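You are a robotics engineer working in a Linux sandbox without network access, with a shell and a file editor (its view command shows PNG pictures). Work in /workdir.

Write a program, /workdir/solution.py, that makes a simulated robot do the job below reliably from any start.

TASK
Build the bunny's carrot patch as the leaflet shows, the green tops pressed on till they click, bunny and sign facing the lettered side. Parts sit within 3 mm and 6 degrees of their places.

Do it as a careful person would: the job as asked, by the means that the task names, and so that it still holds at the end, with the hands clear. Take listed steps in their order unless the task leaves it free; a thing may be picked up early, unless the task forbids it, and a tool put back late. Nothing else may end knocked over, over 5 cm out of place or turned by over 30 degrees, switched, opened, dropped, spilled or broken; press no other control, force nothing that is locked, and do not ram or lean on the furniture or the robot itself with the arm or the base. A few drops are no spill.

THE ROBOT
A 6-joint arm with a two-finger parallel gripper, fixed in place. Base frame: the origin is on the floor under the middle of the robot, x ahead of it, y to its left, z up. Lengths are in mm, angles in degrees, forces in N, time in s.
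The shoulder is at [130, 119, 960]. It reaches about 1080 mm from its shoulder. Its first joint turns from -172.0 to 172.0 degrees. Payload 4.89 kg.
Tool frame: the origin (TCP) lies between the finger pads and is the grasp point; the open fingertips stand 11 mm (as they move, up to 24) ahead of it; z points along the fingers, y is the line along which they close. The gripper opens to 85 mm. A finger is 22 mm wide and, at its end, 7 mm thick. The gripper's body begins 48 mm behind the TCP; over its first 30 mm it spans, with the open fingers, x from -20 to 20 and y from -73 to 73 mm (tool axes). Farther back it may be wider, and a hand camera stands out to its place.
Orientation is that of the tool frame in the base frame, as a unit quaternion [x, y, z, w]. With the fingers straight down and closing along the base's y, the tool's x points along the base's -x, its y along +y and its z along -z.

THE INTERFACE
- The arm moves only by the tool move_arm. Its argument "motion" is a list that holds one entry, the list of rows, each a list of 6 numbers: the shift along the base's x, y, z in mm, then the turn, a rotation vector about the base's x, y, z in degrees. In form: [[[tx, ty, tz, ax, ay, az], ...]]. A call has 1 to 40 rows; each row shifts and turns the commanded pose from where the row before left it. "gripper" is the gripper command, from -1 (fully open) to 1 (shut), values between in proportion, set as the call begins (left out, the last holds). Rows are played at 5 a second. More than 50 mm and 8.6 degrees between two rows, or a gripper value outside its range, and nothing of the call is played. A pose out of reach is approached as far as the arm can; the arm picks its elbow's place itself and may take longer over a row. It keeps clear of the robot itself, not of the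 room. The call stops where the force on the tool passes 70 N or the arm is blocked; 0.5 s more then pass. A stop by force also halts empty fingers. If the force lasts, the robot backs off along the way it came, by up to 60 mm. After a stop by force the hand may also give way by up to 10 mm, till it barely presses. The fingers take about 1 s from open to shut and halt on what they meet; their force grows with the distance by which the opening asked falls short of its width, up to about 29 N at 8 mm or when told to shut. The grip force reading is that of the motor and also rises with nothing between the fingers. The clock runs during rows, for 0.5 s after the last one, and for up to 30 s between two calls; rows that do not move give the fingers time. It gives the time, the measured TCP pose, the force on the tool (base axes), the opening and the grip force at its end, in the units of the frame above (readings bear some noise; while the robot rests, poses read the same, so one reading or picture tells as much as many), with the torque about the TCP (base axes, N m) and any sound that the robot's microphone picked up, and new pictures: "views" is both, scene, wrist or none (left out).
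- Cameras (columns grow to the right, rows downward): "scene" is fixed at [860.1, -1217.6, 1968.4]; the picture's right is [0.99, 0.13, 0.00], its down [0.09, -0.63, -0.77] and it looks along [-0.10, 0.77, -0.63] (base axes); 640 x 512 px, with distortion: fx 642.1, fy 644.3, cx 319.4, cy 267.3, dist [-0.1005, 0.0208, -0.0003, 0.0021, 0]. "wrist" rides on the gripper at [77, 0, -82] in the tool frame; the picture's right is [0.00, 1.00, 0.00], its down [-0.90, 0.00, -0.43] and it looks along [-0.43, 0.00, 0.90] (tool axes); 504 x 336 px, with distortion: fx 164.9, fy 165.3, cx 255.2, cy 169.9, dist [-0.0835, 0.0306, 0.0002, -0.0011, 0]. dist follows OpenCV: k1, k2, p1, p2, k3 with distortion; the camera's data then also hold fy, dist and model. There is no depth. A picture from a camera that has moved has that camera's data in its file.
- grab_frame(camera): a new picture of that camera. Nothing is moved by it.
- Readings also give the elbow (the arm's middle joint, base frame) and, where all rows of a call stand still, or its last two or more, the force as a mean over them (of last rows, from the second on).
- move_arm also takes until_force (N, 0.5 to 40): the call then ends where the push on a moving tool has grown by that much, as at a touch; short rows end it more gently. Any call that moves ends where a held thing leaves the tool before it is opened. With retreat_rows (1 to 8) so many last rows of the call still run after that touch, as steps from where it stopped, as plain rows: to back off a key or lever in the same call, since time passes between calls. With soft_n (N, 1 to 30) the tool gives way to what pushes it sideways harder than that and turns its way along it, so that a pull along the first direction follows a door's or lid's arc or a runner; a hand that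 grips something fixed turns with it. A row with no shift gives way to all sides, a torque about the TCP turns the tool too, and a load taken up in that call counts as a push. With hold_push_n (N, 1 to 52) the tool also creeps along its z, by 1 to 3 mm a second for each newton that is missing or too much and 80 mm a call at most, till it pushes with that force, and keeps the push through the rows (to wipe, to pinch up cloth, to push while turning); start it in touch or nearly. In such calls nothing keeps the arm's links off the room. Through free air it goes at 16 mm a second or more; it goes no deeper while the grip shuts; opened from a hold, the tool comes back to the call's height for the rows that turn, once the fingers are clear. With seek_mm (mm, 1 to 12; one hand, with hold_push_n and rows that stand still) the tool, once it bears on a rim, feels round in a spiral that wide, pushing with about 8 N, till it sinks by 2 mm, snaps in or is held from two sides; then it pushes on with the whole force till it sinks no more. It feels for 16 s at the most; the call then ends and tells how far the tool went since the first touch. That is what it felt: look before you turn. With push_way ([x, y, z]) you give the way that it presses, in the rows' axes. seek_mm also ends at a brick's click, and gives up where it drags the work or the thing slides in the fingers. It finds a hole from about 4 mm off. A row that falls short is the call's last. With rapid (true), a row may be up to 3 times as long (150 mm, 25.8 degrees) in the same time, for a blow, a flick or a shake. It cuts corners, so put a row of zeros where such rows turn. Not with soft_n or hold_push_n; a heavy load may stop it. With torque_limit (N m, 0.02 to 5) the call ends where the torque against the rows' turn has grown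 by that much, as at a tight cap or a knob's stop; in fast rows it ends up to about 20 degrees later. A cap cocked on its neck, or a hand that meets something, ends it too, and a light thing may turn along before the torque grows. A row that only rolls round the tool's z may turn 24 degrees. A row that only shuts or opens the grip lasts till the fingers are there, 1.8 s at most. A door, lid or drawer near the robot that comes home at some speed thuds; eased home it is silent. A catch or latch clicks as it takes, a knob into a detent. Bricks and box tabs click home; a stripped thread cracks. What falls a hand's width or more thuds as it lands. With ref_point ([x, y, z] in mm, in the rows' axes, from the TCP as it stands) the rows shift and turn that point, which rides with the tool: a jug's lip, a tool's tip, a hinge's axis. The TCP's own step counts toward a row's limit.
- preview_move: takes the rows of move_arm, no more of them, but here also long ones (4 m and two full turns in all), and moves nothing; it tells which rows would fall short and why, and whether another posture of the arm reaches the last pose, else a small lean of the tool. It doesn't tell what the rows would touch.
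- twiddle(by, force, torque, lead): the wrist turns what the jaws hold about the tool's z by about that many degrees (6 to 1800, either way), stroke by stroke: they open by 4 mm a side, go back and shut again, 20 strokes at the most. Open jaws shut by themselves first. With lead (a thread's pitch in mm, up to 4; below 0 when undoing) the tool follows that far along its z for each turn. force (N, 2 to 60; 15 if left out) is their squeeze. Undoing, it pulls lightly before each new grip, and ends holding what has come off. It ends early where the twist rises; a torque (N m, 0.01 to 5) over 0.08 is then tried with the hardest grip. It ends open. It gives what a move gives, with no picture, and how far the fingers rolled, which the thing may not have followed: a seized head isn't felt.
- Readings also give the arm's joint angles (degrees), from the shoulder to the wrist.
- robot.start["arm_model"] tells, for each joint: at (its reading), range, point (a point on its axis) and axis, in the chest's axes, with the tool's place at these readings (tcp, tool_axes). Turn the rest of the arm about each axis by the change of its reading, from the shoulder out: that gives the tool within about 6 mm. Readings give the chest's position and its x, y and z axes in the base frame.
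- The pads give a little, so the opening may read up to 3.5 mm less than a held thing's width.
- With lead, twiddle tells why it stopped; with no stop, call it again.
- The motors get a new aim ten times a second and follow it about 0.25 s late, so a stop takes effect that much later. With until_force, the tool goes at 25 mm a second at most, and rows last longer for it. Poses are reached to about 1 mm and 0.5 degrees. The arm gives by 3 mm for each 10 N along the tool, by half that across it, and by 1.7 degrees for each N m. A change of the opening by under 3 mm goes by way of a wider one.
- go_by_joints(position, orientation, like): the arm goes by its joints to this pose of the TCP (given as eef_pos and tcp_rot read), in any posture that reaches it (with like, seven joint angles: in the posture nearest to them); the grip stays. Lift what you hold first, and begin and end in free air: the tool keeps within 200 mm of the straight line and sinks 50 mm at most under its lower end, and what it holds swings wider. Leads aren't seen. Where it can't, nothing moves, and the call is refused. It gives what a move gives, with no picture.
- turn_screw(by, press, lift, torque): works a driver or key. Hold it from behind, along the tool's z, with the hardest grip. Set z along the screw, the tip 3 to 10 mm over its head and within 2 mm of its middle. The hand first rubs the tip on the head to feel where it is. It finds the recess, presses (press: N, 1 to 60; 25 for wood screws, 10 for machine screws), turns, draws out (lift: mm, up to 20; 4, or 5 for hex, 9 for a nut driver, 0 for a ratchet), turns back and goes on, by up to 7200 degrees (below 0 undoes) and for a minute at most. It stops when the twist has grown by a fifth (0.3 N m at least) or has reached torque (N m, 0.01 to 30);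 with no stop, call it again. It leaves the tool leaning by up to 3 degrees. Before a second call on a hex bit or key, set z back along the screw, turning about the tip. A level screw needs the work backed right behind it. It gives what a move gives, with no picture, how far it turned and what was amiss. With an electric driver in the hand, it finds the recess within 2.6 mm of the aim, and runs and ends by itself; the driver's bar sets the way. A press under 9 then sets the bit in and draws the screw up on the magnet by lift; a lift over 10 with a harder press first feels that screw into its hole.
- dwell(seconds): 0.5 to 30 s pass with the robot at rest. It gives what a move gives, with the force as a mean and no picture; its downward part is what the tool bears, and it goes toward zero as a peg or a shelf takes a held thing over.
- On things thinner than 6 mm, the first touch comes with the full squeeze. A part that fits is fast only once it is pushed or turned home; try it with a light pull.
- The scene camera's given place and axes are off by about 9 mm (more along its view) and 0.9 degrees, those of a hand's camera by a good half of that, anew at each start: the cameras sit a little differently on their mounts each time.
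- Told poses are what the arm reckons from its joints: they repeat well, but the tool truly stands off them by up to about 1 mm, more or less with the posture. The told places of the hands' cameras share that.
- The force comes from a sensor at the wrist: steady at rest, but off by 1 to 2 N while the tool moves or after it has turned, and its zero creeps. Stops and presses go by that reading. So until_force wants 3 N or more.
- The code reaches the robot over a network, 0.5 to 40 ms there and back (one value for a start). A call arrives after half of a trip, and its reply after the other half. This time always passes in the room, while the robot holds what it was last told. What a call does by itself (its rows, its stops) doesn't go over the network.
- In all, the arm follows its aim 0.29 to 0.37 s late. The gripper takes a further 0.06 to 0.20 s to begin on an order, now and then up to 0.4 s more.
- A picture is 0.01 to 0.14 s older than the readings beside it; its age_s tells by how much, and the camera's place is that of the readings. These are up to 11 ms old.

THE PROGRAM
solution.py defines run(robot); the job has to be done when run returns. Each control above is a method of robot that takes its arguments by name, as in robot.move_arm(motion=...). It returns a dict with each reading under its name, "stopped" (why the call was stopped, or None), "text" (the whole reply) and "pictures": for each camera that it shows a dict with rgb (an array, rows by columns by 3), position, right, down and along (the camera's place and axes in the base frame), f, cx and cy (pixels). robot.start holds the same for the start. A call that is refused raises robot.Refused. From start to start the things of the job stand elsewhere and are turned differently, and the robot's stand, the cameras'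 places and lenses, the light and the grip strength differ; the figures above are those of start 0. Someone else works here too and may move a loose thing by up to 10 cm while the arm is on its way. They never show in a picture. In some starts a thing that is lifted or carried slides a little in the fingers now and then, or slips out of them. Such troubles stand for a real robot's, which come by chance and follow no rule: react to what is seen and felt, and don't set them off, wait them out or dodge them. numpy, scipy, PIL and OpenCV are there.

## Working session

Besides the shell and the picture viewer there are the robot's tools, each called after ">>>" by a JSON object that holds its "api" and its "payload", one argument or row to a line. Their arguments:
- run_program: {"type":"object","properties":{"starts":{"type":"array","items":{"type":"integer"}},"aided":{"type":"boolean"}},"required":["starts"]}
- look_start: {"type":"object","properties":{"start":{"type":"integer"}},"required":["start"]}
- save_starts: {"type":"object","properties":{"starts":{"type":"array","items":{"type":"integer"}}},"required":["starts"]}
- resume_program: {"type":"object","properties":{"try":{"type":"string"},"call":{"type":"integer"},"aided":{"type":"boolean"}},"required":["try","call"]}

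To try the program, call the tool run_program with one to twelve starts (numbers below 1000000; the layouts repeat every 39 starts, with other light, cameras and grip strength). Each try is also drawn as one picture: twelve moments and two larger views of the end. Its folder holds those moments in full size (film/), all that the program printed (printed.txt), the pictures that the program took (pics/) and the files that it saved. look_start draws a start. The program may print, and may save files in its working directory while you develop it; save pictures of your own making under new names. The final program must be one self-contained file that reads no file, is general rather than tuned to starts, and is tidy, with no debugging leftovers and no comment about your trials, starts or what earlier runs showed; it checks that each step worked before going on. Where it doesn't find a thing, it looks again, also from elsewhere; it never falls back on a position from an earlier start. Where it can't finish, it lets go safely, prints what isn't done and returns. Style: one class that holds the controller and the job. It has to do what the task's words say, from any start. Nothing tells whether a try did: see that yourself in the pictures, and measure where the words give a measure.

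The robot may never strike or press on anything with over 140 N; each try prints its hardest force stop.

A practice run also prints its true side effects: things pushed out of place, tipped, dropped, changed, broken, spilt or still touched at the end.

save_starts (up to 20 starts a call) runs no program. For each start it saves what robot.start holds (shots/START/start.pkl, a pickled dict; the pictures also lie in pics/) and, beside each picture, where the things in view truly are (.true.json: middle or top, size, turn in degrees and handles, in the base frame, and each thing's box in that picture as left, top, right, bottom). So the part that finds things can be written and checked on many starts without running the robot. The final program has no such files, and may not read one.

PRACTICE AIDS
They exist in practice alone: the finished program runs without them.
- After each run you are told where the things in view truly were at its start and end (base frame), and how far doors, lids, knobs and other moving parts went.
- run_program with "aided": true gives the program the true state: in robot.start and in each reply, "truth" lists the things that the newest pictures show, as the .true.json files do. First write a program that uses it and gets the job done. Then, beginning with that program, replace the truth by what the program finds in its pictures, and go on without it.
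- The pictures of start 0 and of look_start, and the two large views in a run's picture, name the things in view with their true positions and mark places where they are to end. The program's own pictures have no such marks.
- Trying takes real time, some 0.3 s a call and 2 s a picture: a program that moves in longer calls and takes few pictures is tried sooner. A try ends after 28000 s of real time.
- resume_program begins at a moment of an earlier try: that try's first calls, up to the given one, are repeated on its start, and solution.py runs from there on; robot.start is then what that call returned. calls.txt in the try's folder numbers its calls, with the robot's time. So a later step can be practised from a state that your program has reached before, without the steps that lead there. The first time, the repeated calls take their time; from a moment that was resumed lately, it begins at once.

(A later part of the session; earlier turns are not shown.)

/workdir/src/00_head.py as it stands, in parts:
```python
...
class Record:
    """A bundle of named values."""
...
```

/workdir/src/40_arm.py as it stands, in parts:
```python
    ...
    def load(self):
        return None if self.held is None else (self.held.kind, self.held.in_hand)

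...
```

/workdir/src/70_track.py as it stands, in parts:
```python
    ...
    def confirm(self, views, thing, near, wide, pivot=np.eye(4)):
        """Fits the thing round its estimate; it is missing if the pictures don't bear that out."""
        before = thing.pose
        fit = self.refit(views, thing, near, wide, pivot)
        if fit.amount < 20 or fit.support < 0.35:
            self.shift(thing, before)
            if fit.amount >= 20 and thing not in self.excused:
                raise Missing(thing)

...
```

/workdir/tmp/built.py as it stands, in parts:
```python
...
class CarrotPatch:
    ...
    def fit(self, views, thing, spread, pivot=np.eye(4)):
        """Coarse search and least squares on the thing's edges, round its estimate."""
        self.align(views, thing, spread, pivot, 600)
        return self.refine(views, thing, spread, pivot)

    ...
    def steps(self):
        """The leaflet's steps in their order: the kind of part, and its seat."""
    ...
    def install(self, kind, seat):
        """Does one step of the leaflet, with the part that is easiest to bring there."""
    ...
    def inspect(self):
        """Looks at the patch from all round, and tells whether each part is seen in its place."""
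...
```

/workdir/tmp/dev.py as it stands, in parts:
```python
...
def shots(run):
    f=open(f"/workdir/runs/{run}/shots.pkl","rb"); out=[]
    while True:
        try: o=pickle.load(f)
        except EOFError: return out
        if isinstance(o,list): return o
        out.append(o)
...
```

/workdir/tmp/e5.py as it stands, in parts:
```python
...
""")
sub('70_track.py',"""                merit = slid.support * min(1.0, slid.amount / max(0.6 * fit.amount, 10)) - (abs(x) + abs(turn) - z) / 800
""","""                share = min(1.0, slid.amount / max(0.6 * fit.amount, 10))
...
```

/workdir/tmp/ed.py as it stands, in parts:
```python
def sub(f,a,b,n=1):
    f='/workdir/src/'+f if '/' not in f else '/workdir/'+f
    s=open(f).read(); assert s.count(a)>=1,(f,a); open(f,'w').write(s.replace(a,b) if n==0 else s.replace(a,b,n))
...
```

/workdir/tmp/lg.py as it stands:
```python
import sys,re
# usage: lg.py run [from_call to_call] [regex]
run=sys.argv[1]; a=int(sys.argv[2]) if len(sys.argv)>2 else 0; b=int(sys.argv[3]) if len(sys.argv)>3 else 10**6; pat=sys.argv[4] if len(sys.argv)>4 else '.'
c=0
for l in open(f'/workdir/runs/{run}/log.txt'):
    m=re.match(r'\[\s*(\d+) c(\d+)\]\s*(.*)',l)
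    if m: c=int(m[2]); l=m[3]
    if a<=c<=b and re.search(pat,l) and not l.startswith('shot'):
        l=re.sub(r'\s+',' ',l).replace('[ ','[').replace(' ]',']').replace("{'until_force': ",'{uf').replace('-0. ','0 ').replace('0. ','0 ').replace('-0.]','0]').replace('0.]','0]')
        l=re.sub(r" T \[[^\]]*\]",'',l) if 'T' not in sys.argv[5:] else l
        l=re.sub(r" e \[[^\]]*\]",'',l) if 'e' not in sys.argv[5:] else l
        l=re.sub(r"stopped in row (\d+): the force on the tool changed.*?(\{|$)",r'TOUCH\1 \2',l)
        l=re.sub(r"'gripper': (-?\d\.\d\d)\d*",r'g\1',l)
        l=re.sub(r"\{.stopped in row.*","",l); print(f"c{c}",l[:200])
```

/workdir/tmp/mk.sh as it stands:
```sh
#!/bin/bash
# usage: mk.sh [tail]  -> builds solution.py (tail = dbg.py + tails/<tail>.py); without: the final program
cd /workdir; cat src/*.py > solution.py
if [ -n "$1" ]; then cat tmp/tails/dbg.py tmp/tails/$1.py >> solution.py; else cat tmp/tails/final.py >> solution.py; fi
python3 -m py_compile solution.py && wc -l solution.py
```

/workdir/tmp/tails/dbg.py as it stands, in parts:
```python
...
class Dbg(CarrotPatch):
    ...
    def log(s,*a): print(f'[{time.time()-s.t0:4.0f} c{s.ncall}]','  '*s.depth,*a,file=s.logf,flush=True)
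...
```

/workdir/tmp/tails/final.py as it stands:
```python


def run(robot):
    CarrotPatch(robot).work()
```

```bash
cd /workdir && cat src/50_survey.py src/75_lost.py
```

```text
    # ------------------------------------------------------------------ the survey

    def new_thing(self, kind, pose=np.eye(4), holder=None, depth=0.0):
        thing = Record(kind=kind, pose=pose.copy(), holder=holder, depth=depth, in_hand=None, noted=None, grasp=None,
                       seats=[], lost=False, front_known=SYMMETRY.get(kind) != 360)
        self.things.append(thing)
        return thing

    def forget(self, thing):
        self.things = [other for other in self.things if other is not thing and other.holder is not thing]

    def bearing(self, point):
        return float(np.degrees(np.arctan2(point[1] - SHOULDER[1], point[0] - SHOULDER[0])))

    def view_from_above(self, bearing, radius):
        axis = self.pose(SHOULDER[0], 0, self.table + 360, bearing)
        self.travel(axis @ self.twist((radius, 0, 0), (0, -12, 0)) @ DOWN)
        return self.look()

    def viewpoint(self, target, heading, slope, distance):
        """A tool pose above the parts whose camera sees the target along a heading, sloped from upright."""
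        tool = self.pose(*target, heading) @ self.twist(turn=(0, 15 - slope, 0)) @ DOWN
        sight = np.array([-np.sin(np.radians(15)), 0, np.cos(np.radians(15))])
        tool = tool @ self.pose(*(-distance * sight - self.mount[:3, 3]))
        return self.column(self.within_reach(tool), self.load())[-1]

    def view_of(self, target, headings, slope=15.0, distance=270.0):
        """A picture of the target along the first heading that the arm can take, if any."""
        for heading, farther in itertools.product(headings, (0, 50, 110)):
            tool = self.viewpoint(target, heading, slope, distance + farther)
            if self.reachable(tool) and self.clearance([tool], self.reply['width'], self.load()) > 22:
                poses = self.way_to(tool)
                if poses is not None:
                    self.go(poses, slack=np.inf)
                    return self.look()
        return None

    def fit(self, views, thing, spread, pivot=np.eye(4)):
        """Coarse search and least squares on the thing's edges, round its estimate."""
        self.align(views, thing, spread, pivot, 600)
        return self.refine(views, thing, spread, pivot)

    def nearest(self, views, thing, count):
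        """The views that show the thing largest."""
        points = self.apply(thing.pose, self.shapes[thing.kind].probes[0][2])
        sizes = [self.in_sight(view, points, [thing] + self.riders(thing)).mean() /
                 np.linalg.norm(self.eye(view)[:3, 3] - points[0]) for view in views]
        return [views[k] for k in np.argsort(sizes)[::-1][:count]]

    def locate(self, views, thing, centre, radius, yaws, screens=()):
        """Finds a thing that stands on the table: by its colours first, then by its edges."""
        before, best, best_merit = thing.pose, None, 0.0
        reach = self.shapes[thing.kind].high[0]
        spread = (4, 4, 0, 0, 0, 0 if thing.kind == 'carrot' else float(np.clip(250 / reach, 2, 14)))
        found = self.candidates(views, thing, centre, radius, yaws, screens)
        if found and self.riders(thing) and np.ptp(yaws) > 180:
            found += [(found[0][0], pose) for pose in self.turns(found[0][1], 90)[1:]]
        for score, pose in found:
            self.shift(thing, pose)
            if score < 0.3 or self.overlaps(thing):
                continue
            near = self.nearest(views, thing, 3)
            support = self.fit(near, thing, spread).support
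            riding = [self.backing(near, rider) for rider in self.riders(thing)]
            merit = score + support + (3 * np.mean(riding) if riding else 0)
            if support > 0.35 and merit > best_merit:
                best, best_merit = thing.pose, merit
        self.shift(thing, before if best is None else best)
        return best is not None

    def backing(self, views, thing):
        """How well the pictures bear out a part at its estimate, by edges and by colour."""
        before, masks = thing.pose, [self.open_area(view, ()) for view in views]
        support = self.refine(views, thing, (0.5, 0.5, 0.3, 0.3, 0.1, 0.3)).support
        self.shift(thing, before)
        return support + 0.5 * self.colour_score(views, masks, self.shapes[thing.kind].probes, before[None])[0]

    def overlaps(self, thing):
        """Whether the thing's foot would lie inside another thing."""
        foot = self.apply(thing.pose, [(0, 0, 10)])
        return self.gaps(foot, 0, self.others(thing, *self.riders(thing)))[0] < 3

    def find_bed_and_leaflet(self):
        """Looks over the table from high up, from more places till both show."""
        tool = self.tool()
        self.follow([self.pose(z=max(0.0, self.table + 330 - tool[2, 3])) @ tool])
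        bearings = (35, 0, -35) if self.bearing(tool[:3, 3]) > 0 else (-35, 0, 35)
        for extra, radius in ((bearings, 470), ((15, -18, -55), 530), ((-80, 65), 470)):
            self.overview += [self.view_from_above(bearing, radius) for bearing in extra]
            self.learn_green(self.overview)
            self.things = []
            for kind, yaws in (('bed', range(0, 180, 12)), ('leaflet', range(-168, 0, 6))):
                screens, thing = list(self.things), self.new_thing(kind)
                found = self.candidates(self.overview, thing, (450, 0), 750, yaws, screens)
                if not found or found[0][0] < 0.55:
                    break
                thing.pose = found[0][1]
            else:
                self.bed, self.leaflet = self.things
                return
        raise Trouble('the bed or the leaflet is not to be seen')

    def calibrate(self):
        """Finds the hand camera's true mount, and the bed, from views all round the bed."""
        bed, views, poses = self.bed, [], []
        middle = self.apply(bed.pose, (0, 0, BED_TOP))
        for turn, slope in ((-140, 15), (-70, 35), (0, 45), (0, 0), (70, 35), (140, 15)):
            headings = self.bearing(middle) + turn * np.array([1, 0.8, 0.6])
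            views.append(self.view_of(middle, headings, slope, 250))
        views = [view for view in views if view is not None]
        if len(views) < 3:
            raise Trouble('the bed can not be seen from enough sides')
        self.solve_mount(views)
        self.overview += views

    def solve_mount(self, views):
        bed, corners = self.bed, self.box(-100, 100, -66, 66, 0, POST_TOP)
        for reach in (16, 5):
            start, seen = bed.pose, []
            for view in views:
                bed.pose = start
                self.align([view], bed, (reach, reach, reach, 0, 0, reach / 4), tries=3000)
                support = self.fit([view], bed, (3, 3, 3, 1, 1, 1)).support
                seen.append((view, support, self.apply(np.linalg.inv(self.eye(view)) @ bed.pose, corners)))
            off = self.untwist(np.linalg.inv(self.told_mount) @ self.mount)

            def misses(x):
                mount, pose = self.mount @ self.twist(x[:3], x[3:6]), start @ self.pose(*x[6:])
                gaps = [support ** 2 * (self.apply(view.tool @ mount, points) - self.apply(pose, corners))
                        for view, support, points in seen]
                return np.r_[np.ravel(gaps), (off + x[:6]) / MOUNT_SPREAD, (pose[2, 3] - TABLE) / 4]

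            x = least_squares(misses, np.zeros(10), loss='soft_l1', f_scale=0.7).x
            self.mount, bed.pose = self.mount @ self.twist(x[:3], x[3:6]), start @ self.pose(*x[6:])
            if self.hole_darkness(views, bed.pose @ self.pose(yaw=180)) > self.hole_darkness(views, bed.pose):
                bed.pose = bed.pose @ self.pose(yaw=180)
        for _ in range(3):
            fit = self.refine(views, bed, (2, 2, 2, 0, 0, 1), mount_spread=MOUNT_SPREAD, reaches=(2, 1.5, 1.2, 1.2))
        if fit.support < 0.5:
            raise Trouble('the pictures of the bed do not agree')
        self.table = bed.pose[2, 3]
        self.leaflet.pose[2, 3] = self.table

    def hole_darkness(self, views, pose):
        """How much darker the bed's holes are than their mirror places; the three round ones are in front."""
        holes = np.array([(x + u, y + v, BED_TOP) for x, y in CARROT_HOLES + (BUNNY_HOLE,)
                          for u, v in ((0, 0), (6, 0), (-6, 0), (0, 6), (0, -6))])
        return -np.mean([self.sample(view.log, self.project(view, self.apply(pose, holes))) for view in views])

    def find_holders(self):
        """Finds the two holders with the parts in them, and places the leaflet more exactly."""
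        self.fit(self.nearest(self.overview, self.leaflet, 4), self.leaflet, (16, 16, 0, 0, 0, 3))
        self.rack, self.tray = self.new_thing('rack'), self.new_thing('tray')
        for y, kind in RACK_SLOTS:
            self.new_thing(kind, self.pose(0, y, HOLDER_FLOOR), self.rack, RACK_TOP - HOLDER_FLOOR)
        for x, y in TRAY_PEGS:
            self.new_thing('top', self.pose(x, y, TRAY_TOP), self.tray, PEG_LENGTH)
        self.new_thing('sign', self.pose(*TRAY_SIGN, HOLDER_FLOOR), self.tray, TRAY_TOP - HOLDER_FLOOR)
        for holder in (self.tray, self.rack):
            for bearing in (None, -55, 55, -20, 20):
                if bearing is not None:
                    self.overview.append(self.view_from_above(bearing, 560))
                if self.locate(self.overview, holder, (450, 0), 750, range(0, 360, 12)):
                    break
            else:
                raise Trouble('a parts holder is not to be seen')

    def find_loose_parts(self):
        """Finds the carrots and the bunny, which stand or lie anywhere round the bed and the holders."""
        missing, middle = ['carrot'] * 3 + ['bunny'], self.tray.pose[:3, 3]
        bearing = self.bearing(middle)
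        rounds = ((((-90, 120), 0), ((130, 90), 30), ((130, -130), -30), ((-70, -170), 0)),
                  (((0, 0), 90), ((0, 0), -90), ((220, 0), 0), ((0, 300), 0)), (((0, 520), 0), ((0, -300), 40)))
        for places in rounds:
            for (x, y), turn in places:
                target = self.apply(self.pose(*middle, bearing), (x, y, 40))
                view = self.view_of(target, bearing + np.array([turn, 0, -40, 40]), 15, 300)
                self.overview += [view] if view is not None else []
            for kind in list(missing):
                screens, thing = list(self.things), self.new_thing(kind)
                yaws = (0,) if kind == 'carrot' else range(0, 180, 20)
                if self.locate(self.overview, thing, self.bed.pose[:3, 3], 800, yaws, screens):
                    missing.remove(kind)
                else:
                    self.forget(thing)
            if not missing:
                return
        for kind in missing:
            thing = self.new_thing(kind, self.tray.pose)
            if not self.spot(self.overview, thing, self.fallen_poses(self.overview, thing, middle, 500)):
                self.search(thing)

    # ------------------------------------------------------------------ finding what fell or was moved

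    def views_round(self, point, turns=(-100, 0, 100), slope=25.0):
        """Pictures of a place from several sides."""
        views = [self.view_of(point, self.bearing(point) + turn * np.array([1, 0.7, 0.4, 0]), slope, 260)
                 for turn in turns]
        return [view for view in views if view is not None]

    @staticmethod
    def map_cells(points):
        return (points[..., 1::-1] + (1400, 200)) / 2

    def relief(self, thing):
        """A map of how high the other things stand on the table."""
        heights = np.zeros((900, 1400), np.float32)
        bodies = [self.apply(other.pose, body.corners) for other in self.others(thing, self.leaflet)
                  for body in self.shapes[other.kind].solids]
        for corners in sorted(bodies, key=lambda body: body[:, 2].max()):
            outline = cv2.convexHull(self.map_cells(corners).round().astype(np.int32))
            cv2.fillConvexPoly(heights, outline, corners[:, 2].max() - self.table)
        return heights

    def landed(self, thing, poses, heights):
        """The poses, each raised or lowered till the part touches what lies beneath it."""
        edges, poses = self.shapes[thing.kind].edges, poses.copy()
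        for part in self.batches(poses):
            points = edges[::len(edges) // 150 + 1, :3] @ part[:, :3, :3].transpose(0, 2, 1) + part[:, None, :3, 3]
            ground = self.table + self.sample(heights, self.map_cells(points), cv2.INTER_NEAREST)
            part[:, 2, 3] += np.max(ground - points[..., 2], 1)
        return poses

    def fallen_poses(self, views, thing, centre, radius, count=6):
        """The likeliest poses, by colour, of a part that stands, lies or leans anywhere within a circle."""
        probes = [probe for probe in self.shapes[thing.kind].probes if probe[0] != 'table']
        screens = [other for other in self.things if other is not thing and other.kind not in HOLDERS]
        masks, heights = [self.open_area(view, screens) for view in views], self.relief(thing)
        colour, _, local = probes[0]
        offsets = np.arange(-radius, radius + 1, 7.0)
        cells = self.grid(offsets + centre[0], offsets + centre[1], self.table + np.array([8, 32, 58]))
        cells = cells[(self.gaps(cells, 0, [self.leaflet]) > 3) & (np.hypot(*(cells - SHOULDER).T[:2]) < FARTHEST)]
        if not len(cells):
            return []
        seen = self.colour_at(views, masks, colour, cells, 3)
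        cells = cells[self.random.choice(len(cells), min(60000, 25 * len(cells)), p=seen ** 3 / np.sum(seen ** 3))]
        stances = np.array(self.stances(thing.kind))
        poses = stances[self.random.integers(1, len(stances), len(cells)) * (self.random.random(len(cells)) > 0.15)]
        tips = self.random.normal(size=cells.shape) * (1, 1, 0) * self.random.choice((0, 0, 12, 30), (len(cells), 1))
        yaws = self.random.uniform(0, 360, (len(cells), 1)) * (0, 0, 1)
        turns = Rotation.from_rotvec(yaws, degrees=True) * Rotation.from_rotvec(tips, degrees=True)
        poses[:, :3, :3] = turns.as_matrix() @ poses[:, :3, :3]
        poses[:, :3, 3] = cells - poses[:, :3, :3] @ local[0]
        poses = self.landed(thing, poses, heights)
        found = []
        for pose in self.distinct(poses, self.colour_score(views, masks, probes, poses), local, 4 * count, 15):
            for scale in (1.0, 1.0, 0.7, 0.5, 0.3):
                tries = self.scatter(pose, scale * np.array([5, 5, 0, 6, 6, 6]), 150, local[0])
                tries = self.landed(thing, tries, heights)
                scores = self.colour_score(views, masks, probes, tries)
                pose = tries[np.argmax(scores)]
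            found.append((scores.max(), pose))
        scores, poses = map(np.array, zip(*found))
        return self.distinct(poses[scores > 0.3], scores[scores > 0.3], local, count, 8)

    @staticmethod
    def distinct(poses, scores, local, count, gap):
        """The best of the poses that differ, at the given points of the part, by so much."""
        points = local @ poses[:, :3, :3].transpose(0, 2, 1) + poses[:, None, :3, 3]
        chosen, scores = [], scores.copy()
        while len(chosen) < count and np.any(scores > 0):
            best = np.argmax(scores)
            chosen.append(poses[best])
            scores[np.linalg.norm(points - points[best], axis=2).max(1) < gap] = 0
        return chosen

    def leeway(self, thing, shift):
        """The spread of a free fit about the part's middle that moves its edges by about so much."""
        half = self.shapes[thing.kind].high * (1, 1, 0.5)
        levers = np.sqrt(half @ half - half ** 2)
        return np.r_[shift, shift, shift, np.degrees(shift / levers) * (1, 1, thing.kind != 'carrot')]

    def sinking(self, thing):
        """How deep the part's estimate lies in the table or in a holder. One that stands may be in a hole."""
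        points, fence = self.points_of(thing), 'fence' in thing.kind
        stands = abs(thing.pose[2, 1]) < 0.25 if fence else thing.pose[2, 2] > 0.95
        gaps = [self.block_gaps(points, holder.pose, self.shapes[holder.kind].blocks[0])
                for holder in (self.bed, self.rack, self.tray) if not stands or fence != (holder is self.rack)]
        return -np.min(gaps + [points[:, 2] - self.table])

    def flattened(self, thing, heights):
        """The pose nearest to the part's estimate in which it rests flat on what is beneath its middle."""
        up = max((stance[2, :3] for stance in self.stances(thing.kind)), key=lambda axis: axis @ thing.pose[2, :3])
        turn = Rotation.align_vectors([(0, 0, 1)], [thing.pose[:3, :3] @ up])[0].as_rotvec(degrees=True)
        pivot = self.level_frame(thing)
        flat = thing.pose @ pivot @ self.twist(turn=turn) @ np.linalg.inv(pivot)
        under = self.sample(heights, self.map_cells(self.apply(flat, [pivot[:3, 3]])), cv2.INTER_NEAREST)[0]
        return self.pose(z=self.table + under - self.points_of(thing, flat)[:, 2].min()) @ flat

    def best_fit(self, views, thing, poses, shift):
        """Fits the part from each of the poses, freely and resting flat; keeps the best, and gives its merit."""
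        def rate(fit, bonus=0.0):
            colour = self.colour_score(near, [masks[id(view)] for view in near], probes, thing.pose[None])[0]
            afloat = thing.pose[2, 3] - self.landed(thing, thing.pose[None], widened)[0, 2, 3] > 4
            likely = (self.sinking(thing) < 4) * (0.7 if afloat else 1.0)
            fits.append(((fit.support + bonus) * colour ** 0.3 * fit.amount / (fit.amount + 10) * likely, thing.pose))
            return fits[-1][0]

        pivot, spread, heights = self.middle(thing), self.leeway(thing, shift), self.relief(thing)
        widened = cv2.dilate(heights, np.ones((3, 3), np.uint8))
        probes = [probe for probe in self.shapes[thing.kind].probes if probe[0] != 'table']
        screens = [other for other in self.things if other is not thing and other.kind not in HOLDERS]
        masks, fits = {id(view): self.open_area(view, screens) for view in views}, [(0.0, thing.pose)]
        for start in poses:
            thing.pose = start
            near, last = self.nearest(views, thing, 4), 0.0
            for _ in range(5):
                self.align(near, thing, spread, pivot, 1000)
                fit = self.refine(near, thing, spread, pivot)
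                if self.sinking(thing) > 1:
                    thing.pose = self.pose(z=self.sinking(thing)) @ thing.pose
                    fit = self.refine(near, thing, (2, 2, 0, 0, 0, 2), self.level_frame(thing))
                if rate(fit) < last + 0.01:
                    break
                last = fits[-1][0]
            for thing.pose in (thing.pose, start):
                thing.pose = self.flattened(thing, heights)
                spin = 0 if thing.kind == 'carrot' and self.tilt_of(thing.pose) < 5 else spread[3:].max()
                rate(self.fit(near, thing, (shift, shift, 0, 0, 0, spin), self.level_frame(thing)), 0.06)
        merit, thing.pose = max(fits, key=lambda entry: entry[0])
        return merit

    def look_alikes(self, thing):
        """The part's pose, and others that show nearly the same: turned end for end, or off by a picket."""
        middle = self.middle(thing)
        poses = [thing.pose, thing.pose @ middle @ self.twist(turn=(0, 180, 0)) @ np.linalg.inv(middle)]
        if 'fence' in thing.kind:
            poses += [pose @ self.pose(x) for pose in poses for x in (-19, 19)]
        if thing.kind == 'top':
            poses += [pose @ self.pose(yaw=yaw) for pose in poses for yaw in (-24, 24)]
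        return poses

    def settle(self, thing):
        """Makes the estimate of a part exact if it is in one of its seats."""
        thing.holder, thing.depth, middle = None, 0.0, self.middle(thing)[:3, 3]
        for seat in thing.seats:
            pose = self.seat_pose(seat, seat.places[0])
            turned = self.turns(pose, 5 if thing.kind in ROUND else 180)
            if seat.holder is not None and self.tilt_of(pose) < 5 and \
                    np.linalg.norm(self.apply(pose, middle) - self.apply(thing.pose, middle)) < 4 and \
                    min(self.apart(thing, other, thing.pose) for other in turned) < 10:
                thing.pose, thing.holder, thing.depth = pose, seat.holder, seat.depth
                return

    def as_seat(self, thing):
        """The seat in which the thing now stands."""
        frame = np.eye(4) if thing.holder is None else thing.holder.pose
        return self.new_seat(thing.holder, [np.linalg.inv(frame) @ thing.pose], thing.depth)

    def examine(self, views, thing, poses):
        """Looks at the part from close by, adds the pictures to the views, and tells whether it is there."""
        centre = (thing.pose @ self.middle(thing))[:3, 3]
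        close = self.views_round(centre, (-140, -50, 50, 140), 20)
        if not close:
            return False
        views += close
        merit = self.best_fit(close, thing, poses, 3)
        if merit < 0.6:
            self.best_fit(close, thing, [thing.pose] + self.fallen_poses(close, thing, centre, 50), 3)
            merit = self.best_fit(close, thing, self.look_alikes(thing), 3)
        if merit >= 0.3:
            self.settle(thing)
        return merit >= 0.3

    def spot(self, views, thing, poses):
        """Tries the poses on the pictures, looks closely at the best, and tells whether the part is there."""
        if self.best_fit(views, thing, poses, 4) < 0.15:
            return False
        self.best_fit(views, thing, self.look_alikes(thing), 4)
        if not self.examine(views, thing, self.look_alikes(thing)):
            return False
        if thing.holder is None:
            thing.front_known = SYMMETRY[thing.kind] != 360
        return True

    def search(self, thing):
        """Looks for a part round its last place, and then farther and farther off."""
        thing.seats = thing.seats[-2:] + [self.as_seat(thing)]
        last, riders = thing.pose, [(rider, self.as_seat(rider)) for rider in self.riders(thing)]
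        centre = np.r_[self.apply(last, self.middle(thing)[:3, 3])[:2], self.table + 30]
        hints = [self.pose(z=rise) @ self.seat_pose(seat, seat.places[0]) for seat in thing.seats
                 for rise in np.arange(0, max(seat.depth - 10, 1), 12)]
        views = self.views_round(centre)
        for radius in (220, 450, 800):
            if self.spot(views, thing, hints + self.fallen_poses(views, thing, centre, radius)):
                for rider, seat in riders:
                    rider.pose = self.seat_pose(seat, seat.places[0])
                return
            thing.pose = last
            for turn in range(0, 360, 60) if radius < 800 else ():
                place = self.apply(self.pose(*centre, turn), (0.9 * radius, 0, 0))
                if 330 < np.linalg.norm(place[:2] - SHOULDER[:2]) < FARTHEST and abs(self.bearing(place)) < 95:
                    views += self.views_round(place, (0,), 15)
        raise Trouble(f'the {thing.kind} is not to be found')

    def find_again(self, thing):
        """Finds a thing that is not where it was, or where it was only roughly known to be."""
        before = thing.pose
        if thing.kind in HOLDERS:
            views = self.views_round(before[:3, 3], (-120, -40, 40, 120))
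            screens = [other for other in self.things if self.base_of(other) is not thing]
            if not self.locate(views, thing, before[:3, 3], 140, self.yaw_of(before) + np.arange(-84, 85, 12), screens):
                raise Trouble(f'the {thing.kind} is not to be found')
        else:
            self.search(thing)
        thing.lost = False
        if self.apart(thing, before, thing.pose) < 3 and thing.kind in HOLDERS + ('carrot',):
            self.excused.append(thing)
```

```bash
cd /workdir && tail -3 runs/022_start49/calls.txt; cat > tmp/tails/insp.py <<'E'
import types
def revive(robot,path,k=-1):
    f=open(path,'rb'); S=[]
    while True:
        try: S.append(pickle.load(f)['state'])
        except EOFError: break
    st=S[k]
    r=types.SimpleNamespace(start=robot.move_arm(motion=[[[0]*6]],views='wrist'),move_arm=robot.move_arm,grab_frame=robot.grab_frame,Refused=robot.Refused)
    j=Dbg(r); j.mount=st['mount']; j.table=st['table']; j.green=st['green']
    j.things=[Record(**t) for t in st['things']]
    for t in j.things:
        if isinstance(t.grasp,dict): t.grasp=Record(**t.grasp)
        if t.holder is not None: t.holder=j.things[t.holder]
        if t.kind in('bed','rack','tray','leaflet'): setattr(j,t.kind,t)
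    return j
def run(robot):
    j=revive(robot,'/workdir/runs/022_start49/shots.pkl')
    print([(t.kind,t.lost,getattr(t.holder,'kind',None)) for t in j.things])
    print(j.inspect(),[t.kind for t in j.things if t.lost])
E
tmp/mk.sh insp
```

```text
497 1153.2 s grab_frame
498 1155.9 s move_arm
499 1155.9 s grab_frame
2235 solution.py
```

>>> {"api": "resume_program", "payload": {
  "try": "022_start49",
  "call": 498,
  "aided": true
}}

```text
start 49: the program ran to its end; ended at 1171 s after 9 calls; force stops 0; side effects: none; picture: runs/023_start49/film.png
truly, at the start (base frame, mm): garden bed middle [537.0, -419.0, 783.0], turned -90.0 degrees; short picket fence middle [523.0, -166.0, 772.0], turned -52.0 degrees; short picket fence middle [563.0, -135.0, 772.0], turned -52.0 degrees; long picket fence middle [602.0, -105.0, 772.0], turned -52.0 degrees; long picket fence middle [642.0, -74.0, 772.0], turned -52.0 degrees; wooden carrot middle [712.0, -516.0, 781.0], turned -9.0 degrees; wooden carrot middle [662.0, -539.0, 781.0], turned -36.0 degrees; wooden carrot middle [453.0, -661.0, 781.0], turned -37.0 degrees; wooden bunny middle [868.0, -629.0, 805.0], turned 17.0 degrees; carrot sign middle [676.0, -635.0, 811.0], turned -90.0 degrees; carrot top middle [536.0, -618.0, 787.0], turned -90.0 degrees; carrot top middle [536.0, -680.0, 787.0], turned -90.0 degrees; carrot top middle [536.0, -742.0, 787.0], turned -90.0 degrees; fence holder middle [583.0, -120.0, 750.0], turned -52.0 degrees
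truly, at the end (base frame, mm): garden bed middle [537.0, -419.0, 783.0], turned -90.0 degrees; short picket fence middle [537.0, -320.0, 796.0], turned 0.0 degrees; short picket fence middle [537.0, -520.0, 796.0], turned 0.0 degrees; long picket fence middle [603.0, -420.0, 796.0], turned -90.0 degrees; long picket fence middle [471.0, -422.0, 823.0], turned -90.0 degrees; wooden carrot middle [512.0, -370.0, 789.0], turned 36.0 degrees; wooden carrot middle [513.0, -470.0, 789.0], turned 70.0 degrees; wooden carrot middle [514.0, -419.0, 789.0], turned -67.0 degrees; wooden bunny middle [919.0, -551.0, 750.0], turned -36.0 degrees; carrot sign middle [564.0, -378.0, 813.0], turned -91.0 degrees; carrot top middle [513.0, -371.0, 845.0], turned -54.0 degrees; carrot top middle [513.0, -471.0, 845.0], turned -71.0 degrees; carrot top middle [514.0, -420.0, 845.0], turned -54.0 degrees; parts holder middle [606.0, -680.0, 756.0], turned -90.0 degrees; leaflet middle [871.0, -343.0, 873.0], turned -90.0 degrees; fence holder middle [583.0, -120.0, 750.0], turned -52.0 degrees
[('bed', False, None), ('leaflet', False, None), ('rack', False, None), ('tray', False, None), ('short fence', False, 'bed'), ('short fence', False, 'bed'), ('long fence', False, 'bed'), ('long fence', False, 'bed'), ('top', False, 'carrot'), ('top', False, 'carrot'), ('top', False, 'carrot'), ('sign', False, 'bed'), ('carrot', False, 'bed'), ('carrot', False, 'bed'), ('carrot', False, 'bed')]
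False ['long fence']
```

```bash
cd /workdir; python3 tmp/lg.py 023_start49 0 20 'fit|TROUBLE' | cut -c1-170; cat src/85_free.py
```

```text
c8 fit bed [0, 1, 2, 3] sup 0.70 0.70 amt 1416 d [-0.1 -0.5 -0.2 0 0 -0.1] vs [0.1 -0.5 -0.3] yaw 0.0 tilt 0.0/0
c8 fit short fence [0, 1, 2, 3] sup 0.70 0.70 amt 451 d [0 -0.6 -0.1 0.1 0 0] vs [0 -0.2 -0.3] yaw 0.1 tilt 0.1/0
c8 fit bed [0, 1, 2, 3] sup 0.71 0.71 amt 1417 d [0 0 -0.1 0 0 0] vs [0 -0.5 -0.4] yaw 0.0 tilt 0.0/0
c8 fit short fence [0, 1, 2, 3] sup 0.67 0.67 amt 578 d [-0.3 -0.7 0 -0.1 0 0] vs [-0.2 -0.1 -0.3] yaw 0.0 tilt 0.1/0
c8 fit bed [0, 1, 2, 3] sup 0.71 0.71 amt 1417 d [0 0 0 0 0 0] vs [0 -0.5 -0.4] yaw 0.0 tilt 0.0/0
c8 fit long fence [0, 1, 2, 3] sup 0.70 0.70 amt 803 d [0.5 -0.3 -0.1 0.2 0 0] vs [-0.3 0.1 -0.4] yaw 0.1 tilt 0.2/0
c8 fit bed [0, 1, 2, 3] sup 0.71 0.70 amt 1417 d [0 0 0 0 0 0] vs [0 -0.5 -0.4] yaw 0.0 tilt 0.0/0
c8 fit long fence [0, 1, 2, 3] sup 0.34 0.30 amt 855 d [0.2 0.1 0 0 0 0] vs [0.1 2.3 -27.3] yaw 0.1 tilt 0.0/18
c8 ! TROUBLE the long fence is not where it was
c8 fit bed [0, 1, 2, 3] sup 0.71 0.71 amt 1417 d [0 0 0 0 0 0] vs [0 -0.5 -0.4] yaw 0.0 tilt 0.0/0
c8 fit top [0, 1, 2, 3] sup 0.66 0.65 amt 325 d [0.2 -0.2 0.1 0.1 0 -0.3] vs [-0.7 0.8 -0.8] yaw -0.3 tilt 0.2/0
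c8 fit bed [0, 1, 2, 3] sup 0.71 0.70 amt 1417 d [0 0 0 0 0 0] vs [0 -0.5 -0.4] yaw 0.0 tilt 0.0/0
c8 fit top [0, 1, 2, 3] sup 0.68 0.67 amt 318 d [-0.1 0.3 0.1 0 0 0.4] vs [-0.5 1.2 -0.8] yaw -0.6 tilt 0.1/0
c8 fit bed [0, 1, 2, 3] sup 0.71 0.71 amt 1417 d [0 0 0 0 0 0] vs [0 -0.5 -0.4] yaw 0.0 tilt 0.0/0
c8 fit top [0, 1, 2, 3] sup 0.59 0.59 amt 314 d [0.3 0 0.1 0 0 0.5] vs [-0.5 0.8 -0.7] yaw 0.5 tilt 0.2/0
c8 fit bed [0, 1, 2, 3] sup 0.71 0.71 amt 1417 d [0 0 0 0 0 0] vs [0 -0.5 -0.4] yaw 0.0 tilt 0.0/0
c8 fit sign [0, 1, 2, 3] sup 0.85 0.85 amt 329 d [0.7 0.4 -0.1 0 0 -0.5] vs [-0.6 -0.2 -0.5] yaw 0.6 tilt 0.0/0
c8 fit bed [0, 1, 2, 3] sup 0.71 0.71 amt 1417 d [0 0 0 0 0 0] vs [0 -0.5 -0.4] yaw 0.0 tilt 0.0/0
c8 fit carrot [0, 1, 2, 3] sup 0.67 0.68 amt 135 d [0.2 -0.1 0 0 0 0] vs [-0.6 -0.3 -0.4] yaw 37.0 tilt 0.1/0
c8 fit bed [0, 1, 2, 3] sup 0.71 0.71 amt 1417 d [0 0 0 0 0 0] vs [0 -0.5 -0.4] yaw 0.0 tilt 0.0/0
c8 fit carrot [0, 1, 2, 3] sup 0.65 0.66 amt 134 d [-0.2 0.1 0 0 0 0] vs [-0.4 0 -0.4] yaw 125.0 tilt 0.0/0
c8 fit bed [0, 1, 2, 3] sup 0.71 0.71 amt 1417 d [0 0 0 0 0 0] vs [0 -0.5 -0.4] yaw 0.0 tilt 0.0/0
c8 fit carrot [0, 1, 2, 3] sup 0.59 0.60 amt 111 d [-0.2 0 0 0 0 0] vs [0.3 -0.2 -0.4] yaw 9.0 tilt 0.1/0

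    # ------------------------------------------------------------------ freeing a part that lies awkwardly

    def pinches(self, thing, count=40000):
        """Random grasps, as deep as the ground allows, whose pads meet the part on two opposite sides."""
        edges, grasps = self.shapes[thing.kind].edges, []
        points, heights = self.apply(thing.pose, edges[::len(edges) // 500 + 1, :3]), self.relief(thing)
        angles = self.random.uniform((0, -24, -62), (360, 24, 62), (count, 3))
        turns = Rotation.from_euler('ZXY', angles, degrees=True).as_matrix() @ DOWN[:3, :3]
        for turn, anchor, depth in zip(turns, self.random.choice(points, count), self.random.uniform(4, 30, count)):
            x, y, z = ((points - anchor) @ turn).T
            near = (np.abs(x) < 11) & (z < depth)
            tips = anchor + self.grid((-11, 11), (y[near].min() - 11, y[near].max() + 11), (depth,)) @ turn.T
            ground = self.table + self.sample(heights, self.map_cells(tips), cv2.INTER_NEAREST)
            depth -= max(0.0, np.max(ground + 0.5 - tips[:, 2])) / -turn[2, 2]
            between, beside = (np.abs(x) < 11) & (z < depth - 1.5), (np.abs(x) < 15) & (z < depth + 2.5)
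            if between.sum() < 4 or z[np.abs(x) < 24].min() < depth - 50:
                continue
            low, high = y[between].min(), y[between].max()
            first, second = (np.c_[x, z][between & (np.abs(y - end) < 0.6)] for end in (low, high))
            askew = np.linalg.norm(first[:, None] - second, axis=2).min() / max(high - low, 1)
            swell = max(low - y[beside].min(), y[beside].max() - high)
            if 5 < high - low < 70 and askew < 0.35 and swell < 1.2:
                tool = np.eye(4)
                tool[:3] = np.c_[turn, anchor + turn @ (0, (low + high) / 2, depth - self.finger_tip(high - low))]
                bite = depth - max(first[:, 1].min(), second[:, 1].min())
                cost = 40 * askew + 5 * swell + 3 * max(0.0, 6 - bite) + np.linalg.norm(anchor - points.mean(0)) / 10
                grasps.append(self.new_grasp(np.linalg.inv(thing.pose) @ tool, high - low, cost, least_gap=-0.5,
                                             play=7, slack=3 + (high - low) / 4))
        return sorted(grasps, key=lambda entry: entry.cost)

    def neighbours(self, thing):
        """The loose parts close round this one, the nearest first."""
        points = self.points_of(thing)
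        gaps = {self.gaps(points, 0, [other]).min(): other for other in self.strays(thing)}
        return [gaps[gap] for gap in sorted(gaps) if gap < 70]

    def underside(self):
        """Points of the held part and of the hand, opened, that may come down on the table."""
        return np.vstack([self.points_of(self.held, self.command @ self.held.in_hand),
                          self.apply(self.command, self.hand_spheres(self.held.grasp.opening)[:, :3]) - (0, 0, 3)])

    def put_down(self):
        """Lowers the held part, tilted as it is, till it touches, and lets go."""
        thing, goal = self.held, self.pose(z=self.table - self.underside()[:, 2].min()) @ self.command
        if not self.follow(self.way_down(self.pose(z=25) @ goal), until_force=6):
            self.follow([self.pose(z=-3) @ goal], 3, until_force=4)
        thing.lost = True
        self.release(self.new_seat(None, [self.command @ thing.in_hand]))

    def lay_down(self):
        """Puts the held part down on a free spot of the table."""
        thing, options = self.held, []
        centre = (self.command @ thing.in_hand @ self.middle(thing))[:2, 3]
        at_origin = self.pose(*-centre, -self.underside()[:, 2].min()) @ self.command
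        for spot in self.free_spots(thing, 4):
            for goal in self.turns(spot, 30) @ at_origin:
                way = self.column(goal, self.load()) + self.column(goal, None, DRAW_BACK)
                if all(self.reachable(step) for step in way):
                    gap = self.clearance([self.pose(z=8) @ step for step in way], thing.grasp.opening)
                    roll = abs(self.joints_for(goal)[0][5])
                    options.append((min(gap, 10) + 30 * self.has_room(thing, goal @ thing.in_hand) - roll / 200, goal))
        if options:
            self.travel(self.column(max(options, key=lambda entry: entry[0])[1], self.load())[-1])
        self.put_down()

    def slides(self, thing, pinches):
        """Shifts that take a lying part, past what stands round it, to where it is easier to take; the best first."""
        edges, heights, before = self.shapes[thing.kind].edges, self.relief(thing), thing.pose
        points = self.apply(before, edges[::len(edges) // 200 + 1, :3])
        room = 2 * cv2.distanceTransform((heights == 0).astype(np.uint8), cv2.DIST_L2, 3) - \
            2 * cv2.distanceTransform((heights > 0).astype(np.uint8), cv2.DIST_L2, 3)
        walls = self.table + cv2.erode(heights, np.ones((4, 4), np.uint8))
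        shifts = self.lathe([(length, 0) for length in (25, 50, 75, 105, 140)], 24)
        ends = shifts + np.r_[points.mean(0)[:2], self.table]
        costs = np.linalg.norm(shifts, axis=1) / 25 + 15 * ~self.bare(thing, ends) + \
            np.maximum(np.linalg.norm((ends - SHOULDER)[:, :2], axis=1) - 850, 0) / 10
        for k, shift in enumerate(shifts):
            way = points + np.linspace(0, 1, 15)[1:, None, None] * shift
            blocked = (self.sample(walls, self.map_cells(way), cv2.INTER_NEAREST) > way[..., 2] + 4) | \
                (self.gaps(way.reshape(-1, 3), 0, [self.leaflet]).reshape(14, -1) < 0)
            costs[k] += 12 * blocked.any(1).sum() - min(self.sample(room, self.map_cells(way[-1])).min(), 28) / 2
        likely = np.argsort(costs)[:50]
        for k in likely:
            thing.pose = self.pose(*shifts[k]) @ before
            costs[k] += self.plan(thing, None, pinches[::2])[1]
        thing.pose = before
        return shifts[likely[np.argsort(costs[likely])[:12]]]

    def plan_drag(self, thing, shifts):
        """A tool pose with the shut fingertips on the part, and a shift along which the hand stays clear."""
        shape, others = self.shapes[thing.kind], self.others(thing)
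        points = self.points_of(thing)
        along = np.diag(shape.high - shape.low)[np.argmax(shape.high - shape.low)]
        for shift, part in itertools.product(shifts, (0, 0.25, -0.25)):
            anchor = self.apply(thing.pose @ self.middle(thing), part * along)
            near = np.linalg.norm(points[:, :2] - anchor[:2], axis=1)
            anchor[2] = points[near < near.min() + 7, 2].max()
            for lean in (0, 15, -15, 30, -30, 45, -45):
                options = []
                for turned in self.turns(self.pose(*anchor), 15):
                    tool = turned @ self.twist(turn=(0, lean, 0)) @ DOWN @ \
                        self.pose(np.sign(lean) * 11, 0, -self.finger_tip(0))
                    way = [self.pose(*step) @ tool for step in np.linspace((0, 0, -1), shift + (0, 0, -1), 8)]
                    if self.reachable(way[0]) and self.reachable(way[-1]):
                        way += self.column(way[0]) + self.column(way[-1])
                        if all(self.reachable(step) for step in way):
                            options.append((self.clearance(way, 0, None, others), tool))
                gap, tool = max(options, key=lambda entry: entry[0], default=(0, None))
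                if gap > 3:
                    return tool, shift
        raise Trouble(f'the fingers can not get at the {thing.kind}')

    def drag(self, thing, shifts):
        """Presses the shut fingertips on the part and slides it out."""
        tool, shift = self.plan_drag(thing, shifts)
        self.travel(self.column(tool)[-1])
        self.set_width(0)
        self.watch(self.look())
        thing.lost = True
        if not self.follow(self.way_down(self.pose(z=15) @ tool), until_force=6):
            self.follow([self.pose(z=-8) @ tool], 2, until_force=4)
            count = int(np.linalg.norm(shift) / 6) + 1
            self.play([np.zeros(6)] * 3 + [np.r_[shift / count, 0, 0, 0]] * count, hold_push_n=5, push_way=[0, 0, -1])
            thing.pose = self.pose(*(self.tool() - tool)[:2, 3]) @ thing.pose
        self.go([self.pose(z=30) @ self.command], 10)

    def dislodge(self, thing):
        """Helps a part that no usual grasp can take: pinches it any way, clears the ground round it, or drags it."""
        pinches = self.pinches(thing)
        grasp = self.plan(thing, None, pinches)[0]
        if grasp is not None:
            self.take(thing, grasp)
            self.lay_down()
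        elif not any(self.rest(other, []) for other in self.neighbours(thing)):
            if thing.holder is not None:
                raise Trouble(f'the fingers can not get at the {thing.kind}')
            self.drag(thing, self.slides(thing, pinches))
```

```bash
cd /workdir && python3 - <<'E'
import glob,re,collections,numpy as np
D=collections.defaultdict(list); C=collections.defaultdict(list)
for f in sorted(glob.glob('runs/01[68]_*/log.txt')+glob.glob('runs/021_*/log.txt')):
    t=open(f).read()
    a,_,b=t.partition('> inspect')
    for m in re.finditer(r'fit ([a-z ]+?) \[[^\]]*\] sup ([\d.]+) ([\d.]+)',b):
        D[m[1]].append(max(float(m[2]),float(m[3])))
    for blk in a.split('> check_seated')[1:]:
        ms=list(re.finditer(r'fit ([a-z ]+?) \[[^\]]*\] sup ([\d.]+) ([\d.]+) amt (\d+)',blk))
        if len(ms)>1: m=ms[1]; C[m[1]].append((max(float(m[2]),float(m[3])),int(m[4])))
for k,v in D.items(): print(k,len(v),np.sort(v)[:6],np.median(v))
for k,v in C.items(): print('seat',k,len(v),sorted(v)[:5],np.median(v,0))
E
```

```text
bed 372 [0.64 0.64 0.64 0.64 0.64 0.64] 0.7
short fence 62 [0.56 0.57 0.57 0.57 0.58 0.58] 0.69
long fence 62 [0.57 0.58 0.58 0.6  0.6  0.6 ] 0.7
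top 93 [0.52 0.53 0.53 0.53 0.56 0.57] 0.64
sign 31 [0.77 0.78 0.78 0.78 0.79 0.79] 0.85
carrot 93 [0.56 0.57 0.58 0.58 0.58 0.59] 0.65
bunny 31 [0.63 0.63 0.64 0.65 0.65 0.66] 0.74
seat long fence 62 [(0.82, 279), (0.83, 267), (0.84, 271), (0.85, 215), (0.85, 222)] [  0.895 247.   ]
seat short fence 62 [(0.72, 163), (0.74, 172), (0.79, 171), (0.81, 164), (0.84, 141)] [  0.9 153.5]
seat sign 31 [(0.64, 94), (0.67, 86), (0.68, 98), (0.69, 94), (0.74, 92)] [ 0.83 93.  ]
seat bunny 31 [(0.48, 123), (0.65, 84), (0.65, 116), (0.69, 110), (0.69, 125)] [  0.76 111.  ]
seat carrot 93 [(0.61, 87), (0.62, 82), (0.62, 91), (0.65, 50), (0.65, 81)] [ 0.81 89.  ]
seat top 93 [(0.53, 122), (0.53, 129), (0.53, 130), (0.53, 135), (0.54, 124)] [  0.6 124. ]
```

```bash
cd /workdir && python3 tmp/lg.py 022_start49 480 499 '.' | cut -c1-190 | tail -32
```

```text
c482 watch rack 0.00 0
c483 move t1133 4 -> [472.1, -344.8, 947.5] err [0.5 -0.1 0.2 -0.2 0.1 0.4] F [-1.9, 0.8, -1.6] w 5.9 43.9 {'hardest press of base, trunk or arm so far': '40 N'}
c484 hfit 0.70 0.68
c484 held long fence 194 d [0 0 0.1 0 0 0] before vs [0.7 -0.7 -32.9] yaw 0.5 tilt 0.2/26 after vs [0.7 -0.7 -32.9] yaw 0.5 tilt 0.2/26
c484 fit bed [194] sup 0.86 0.86 amt 454 d [-0.5 -0.1 0.2 0 0 0] vs [0.5 0 0.2] yaw 0.1 tilt 0.0/0
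c484 watch bed 0.85 454
c484 watch rack 0.00 0
c485 move t1136 5 {uf8} -> [471.9, -344.8, 891.6] err [0.5 -0.6 -0.2 -0.1 0.2 0.3] F [0.1, 0.0, -0.3] w 5.9 43.7 {'hardest press of base, trunk or arm so far': '40 N'}
c486 hfit 0.69 0.63
c486 held long fence 195 d [0.1 0 0 0 -0.1 0] before vs [0.4 -0.7 -32.8] yaw 0.4 tilt 0.3/26 after vs [0.3 -0.7 -32.7] yaw 0.4 tilt 0.3/26
c486 fit bed [195] sup 0.70 0.69 amt 636 d [0.3 -0.4 -0.2 0 0 -0.1] vs [0.1 -0.3 0] yaw 0.0 tilt 0.0/0
c487 move t1138 2 -> [471.9, -344.7, 878.8] err [0.8 -0.2 0 -0.3 0.2 0.3] F [-0.4, 0.3, -0.5] w 5.9 43.4 {'hardest press of base, trunk or arm so far': '40 N'}
c488 move t1140 8 {uf4} -> [471.8, -344.8, 866.8] err [0.7 -0.3 0 -0.3 0.2 0.4] F [0.7, 0.0, -0.1] w 5.9 42.9 {'hardest press of base, trunk or arm so far': '40 N'}
c489 move t1142 9 {uf4} -> [471.8, -345.5, 846.6] err [0.7 -1. 8.8 -0.3 0.2 -0.1] F [-0.3, -0.4, 0.0] w 5.9 43.4 TOUCH8 {'hardest press of base, trunk or arm so far': '40 N'}
c489 lower long fence [0 0] short 20 True 28.8
c490 move t1144 6 -> [471.1, -345.3, 891.8] err [0 -0.8 0 -0.3 0.2 -0.1] F [-0.2, -0.3, -0.4] w 5.9 43.7 {'hardest press of base, trunk or arm so far': '40 N'}
c491 hfit 0.68 0.61
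c491 held long fence 196 d [-0.1 0 -0.3 0 0.2 0] before vs [-0.1 -1.2 -32.5] yaw -0.1 tilt 0.3/26 after vs [-0.1 -1.2 -32.8] yaw -0.1 tilt 0.2/26
c491 fit bed [196] sup 0.68 0.67 amt 638 d [0.2 0.2 0 0 0 0.1] vs [0.3 -0.6 -0.1] yaw 0.1 tilt 0.0/0
c492 move t1145 2 -> [471.3, -345.1, 878.8] err [0.1 -0.3 0 -0.1 0.2 -0.2] F [-0.8, 0.3, -0.6] w 5.9 43.7 {'hardest press of base, trunk or arm so far': '40 N'}
c493 move t1148 8 {uf4} -> [471.1, -345.3, 866.8] err [-0.1 -0.5 0 -0.1 0.2 -0.2] F [0.8, -0.5, -0.1] w 5.9 43.4 {'hardest press of base, trunk or arm so far': '40 N'}
c494 move t1150 9 {uf4} -> [471.0, -345.2, 838.2] err [-0.2 -0.4 0.4 -0.1 0.2 -0.2] F [-0.6, -0.2, 0.5] w 5.9 43.9 {'hardest press of base, trunk or arm so far': '40 N'}
c494 lower long fence [0 0] short 20 False 20.4
c494 > release
c495 move t1151 1 {g0.67} -> [471.0, -345.2, 838.2] err [-0.2 -0.4 0.4 -0.1 0.2 -0.2] F [-0.8, -0.1, 0.5] w 14.1 0.1 {'hardest press of base, trunk or arm so far': '40 N'}
c496 move t1153 6 -> [472.1, -315.6, 868.0] err [0.7 -0.2 0.2 -0.1 0.2 -0.2] F [-0.5, -0.6, -0.2] w 14.1 0.1 {'hardest press of base, trunk or arm so far': '40 N'}
c496 = True
c497 > check_seated long fence
c497 fit bed [197] sup 0.79 0.79 amt 531 d [0 0.3 0 0 0 0.1] vs [0.6 -0.6 -0.1] yaw 0.1 tilt 0.0/0
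c497 fit long fence [197] sup 0.67 0.48 amt 119 d [0 -0.6 0 0 0 -0.2] vs [0 2.3 -27.] yaw -0.1 tilt 0.0/18
c497 > withdraw
c498 move t1156 9 -> [471.1, -315.5, 983.6] err [-0.3 -0.1 0.5 -0.1 0.2 -0.2] F [-0.1, 0.7, -0.2] w 14.1 0.1 {'hardest press of base, trunk or arm so far': '40 N'}
```

```bash
cd /workdir/tmp && python3 - <<'E'
from ed import *
sub('70_track.py',"if fit.amount < 20 or fit.support < 0.35:","if fit.amount < 20 or fit.support < (0.35 if len(views) == 1 else 0.43):")
sub('tmp/tails/insp.py',"""    print([(t.kind,t.lost,getattr(t.holder,'kind',None)) for t in j.things])
""","""    print(j.inspect(),[t.kind for t in j.things if t.lost])
    j.install(*list(j.steps())[-1])
""")
E
cd ..; tmp/mk.sh insp
```

```text
2236 solution.py
```

>>> {"api": "resume_program", "payload": {
  "try": "022_start49",
  "call": 498,
  "aided": true
}}

```text
start 49: the program ran to its end; ended at 1326 s after 54 calls; force stops 0; side effects: none; picture: runs/024_start49/film.png
truly, at the start (base frame, mm): garden bed middle [537.0, -419.0, 783.0], turned -90.0 degrees; short picket fence middle [523.0, -166.0, 772.0], turned -52.0 degrees; short picket fence middle [563.0, -135.0, 772.0], turned -52.0 degrees; long picket fence middle [602.0, -105.0, 772.0], turned -52.0 degrees; long picket fence middle [642.0, -74.0, 772.0], turned -52.0 degrees; wooden carrot middle [712.0, -516.0, 781.0], turned -9.0 degrees; wooden carrot middle [662.0, -539.0, 781.0], turned -36.0 degrees; wooden carrot middle [453.0, -661.0, 781.0], turned -37.0 degrees; wooden bunny middle [868.0, -629.0, 805.0], turned 17.0 degrees; carrot sign middle [676.0, -635.0, 811.0], turned -90.0 degrees; carrot top middle [536.0, -618.0, 787.0], turned -90.0 degrees; carrot top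 middle [536.0, -680.0, 787.0], turned -90.0 degrees; carrot top middle [536.0, -742.0, 787.0], turned -90.0 degrees; fence holder middle [583.0, -120.0, 750.0], turned -52.0 degrees
truly, at the end (base frame, mm): garden bed middle [537.0, -422.0, 783.0], turned -89.0 degrees; short picket fence middle [536.0, -323.0, 796.0], turned 1.0 degrees; short picket fence middle [538.0, -523.0, 796.0], turned 1.0 degrees; long picket fence middle [603.0, -422.0, 796.0], turned -89.0 degrees; long picket fence middle [471.0, -423.0, 796.0], turned 91.0 degrees; wooden carrot middle [512.0, -373.0, 789.0], turned 36.0 degrees; wooden carrot middle [513.0, -473.0, 789.0], turned 71.0 degrees; wooden carrot middle [513.0, -422.0, 789.0], turned -66.0 degrees; wooden bunny middle [919.0, -551.0, 750.0], turned -36.0 degrees; carrot sign middle [563.0, -380.0, 813.0], turned -90.0 degrees; carrot top middle [512.0, -374.0, 845.0], turned -53.0 degrees; carrot top middle [514.0, -474.0, 845.0], turned -71.0 degrees; carrot top middle [514.0, -423.0, 845.0], turned -54.0 degrees; parts holder middle [606.0, -680.0, 756.0], turned -90.0 degrees; leaflet middle [871.0, -343.0, 873.0], turned -90.0 degrees; fence holder middle [583.0, -120.0, 750.0], turned -52.0 degrees
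False ['long fence']
True []
```

```bash
cd /workdir && rm -rf tmp/src_025 && cp -r src tmp/src_025 && tmp/mk.sh stats && df -h /workdir | tail -1
```

```text
2228 solution.py
/dev/vda        252G   12G   70G  15% /
```

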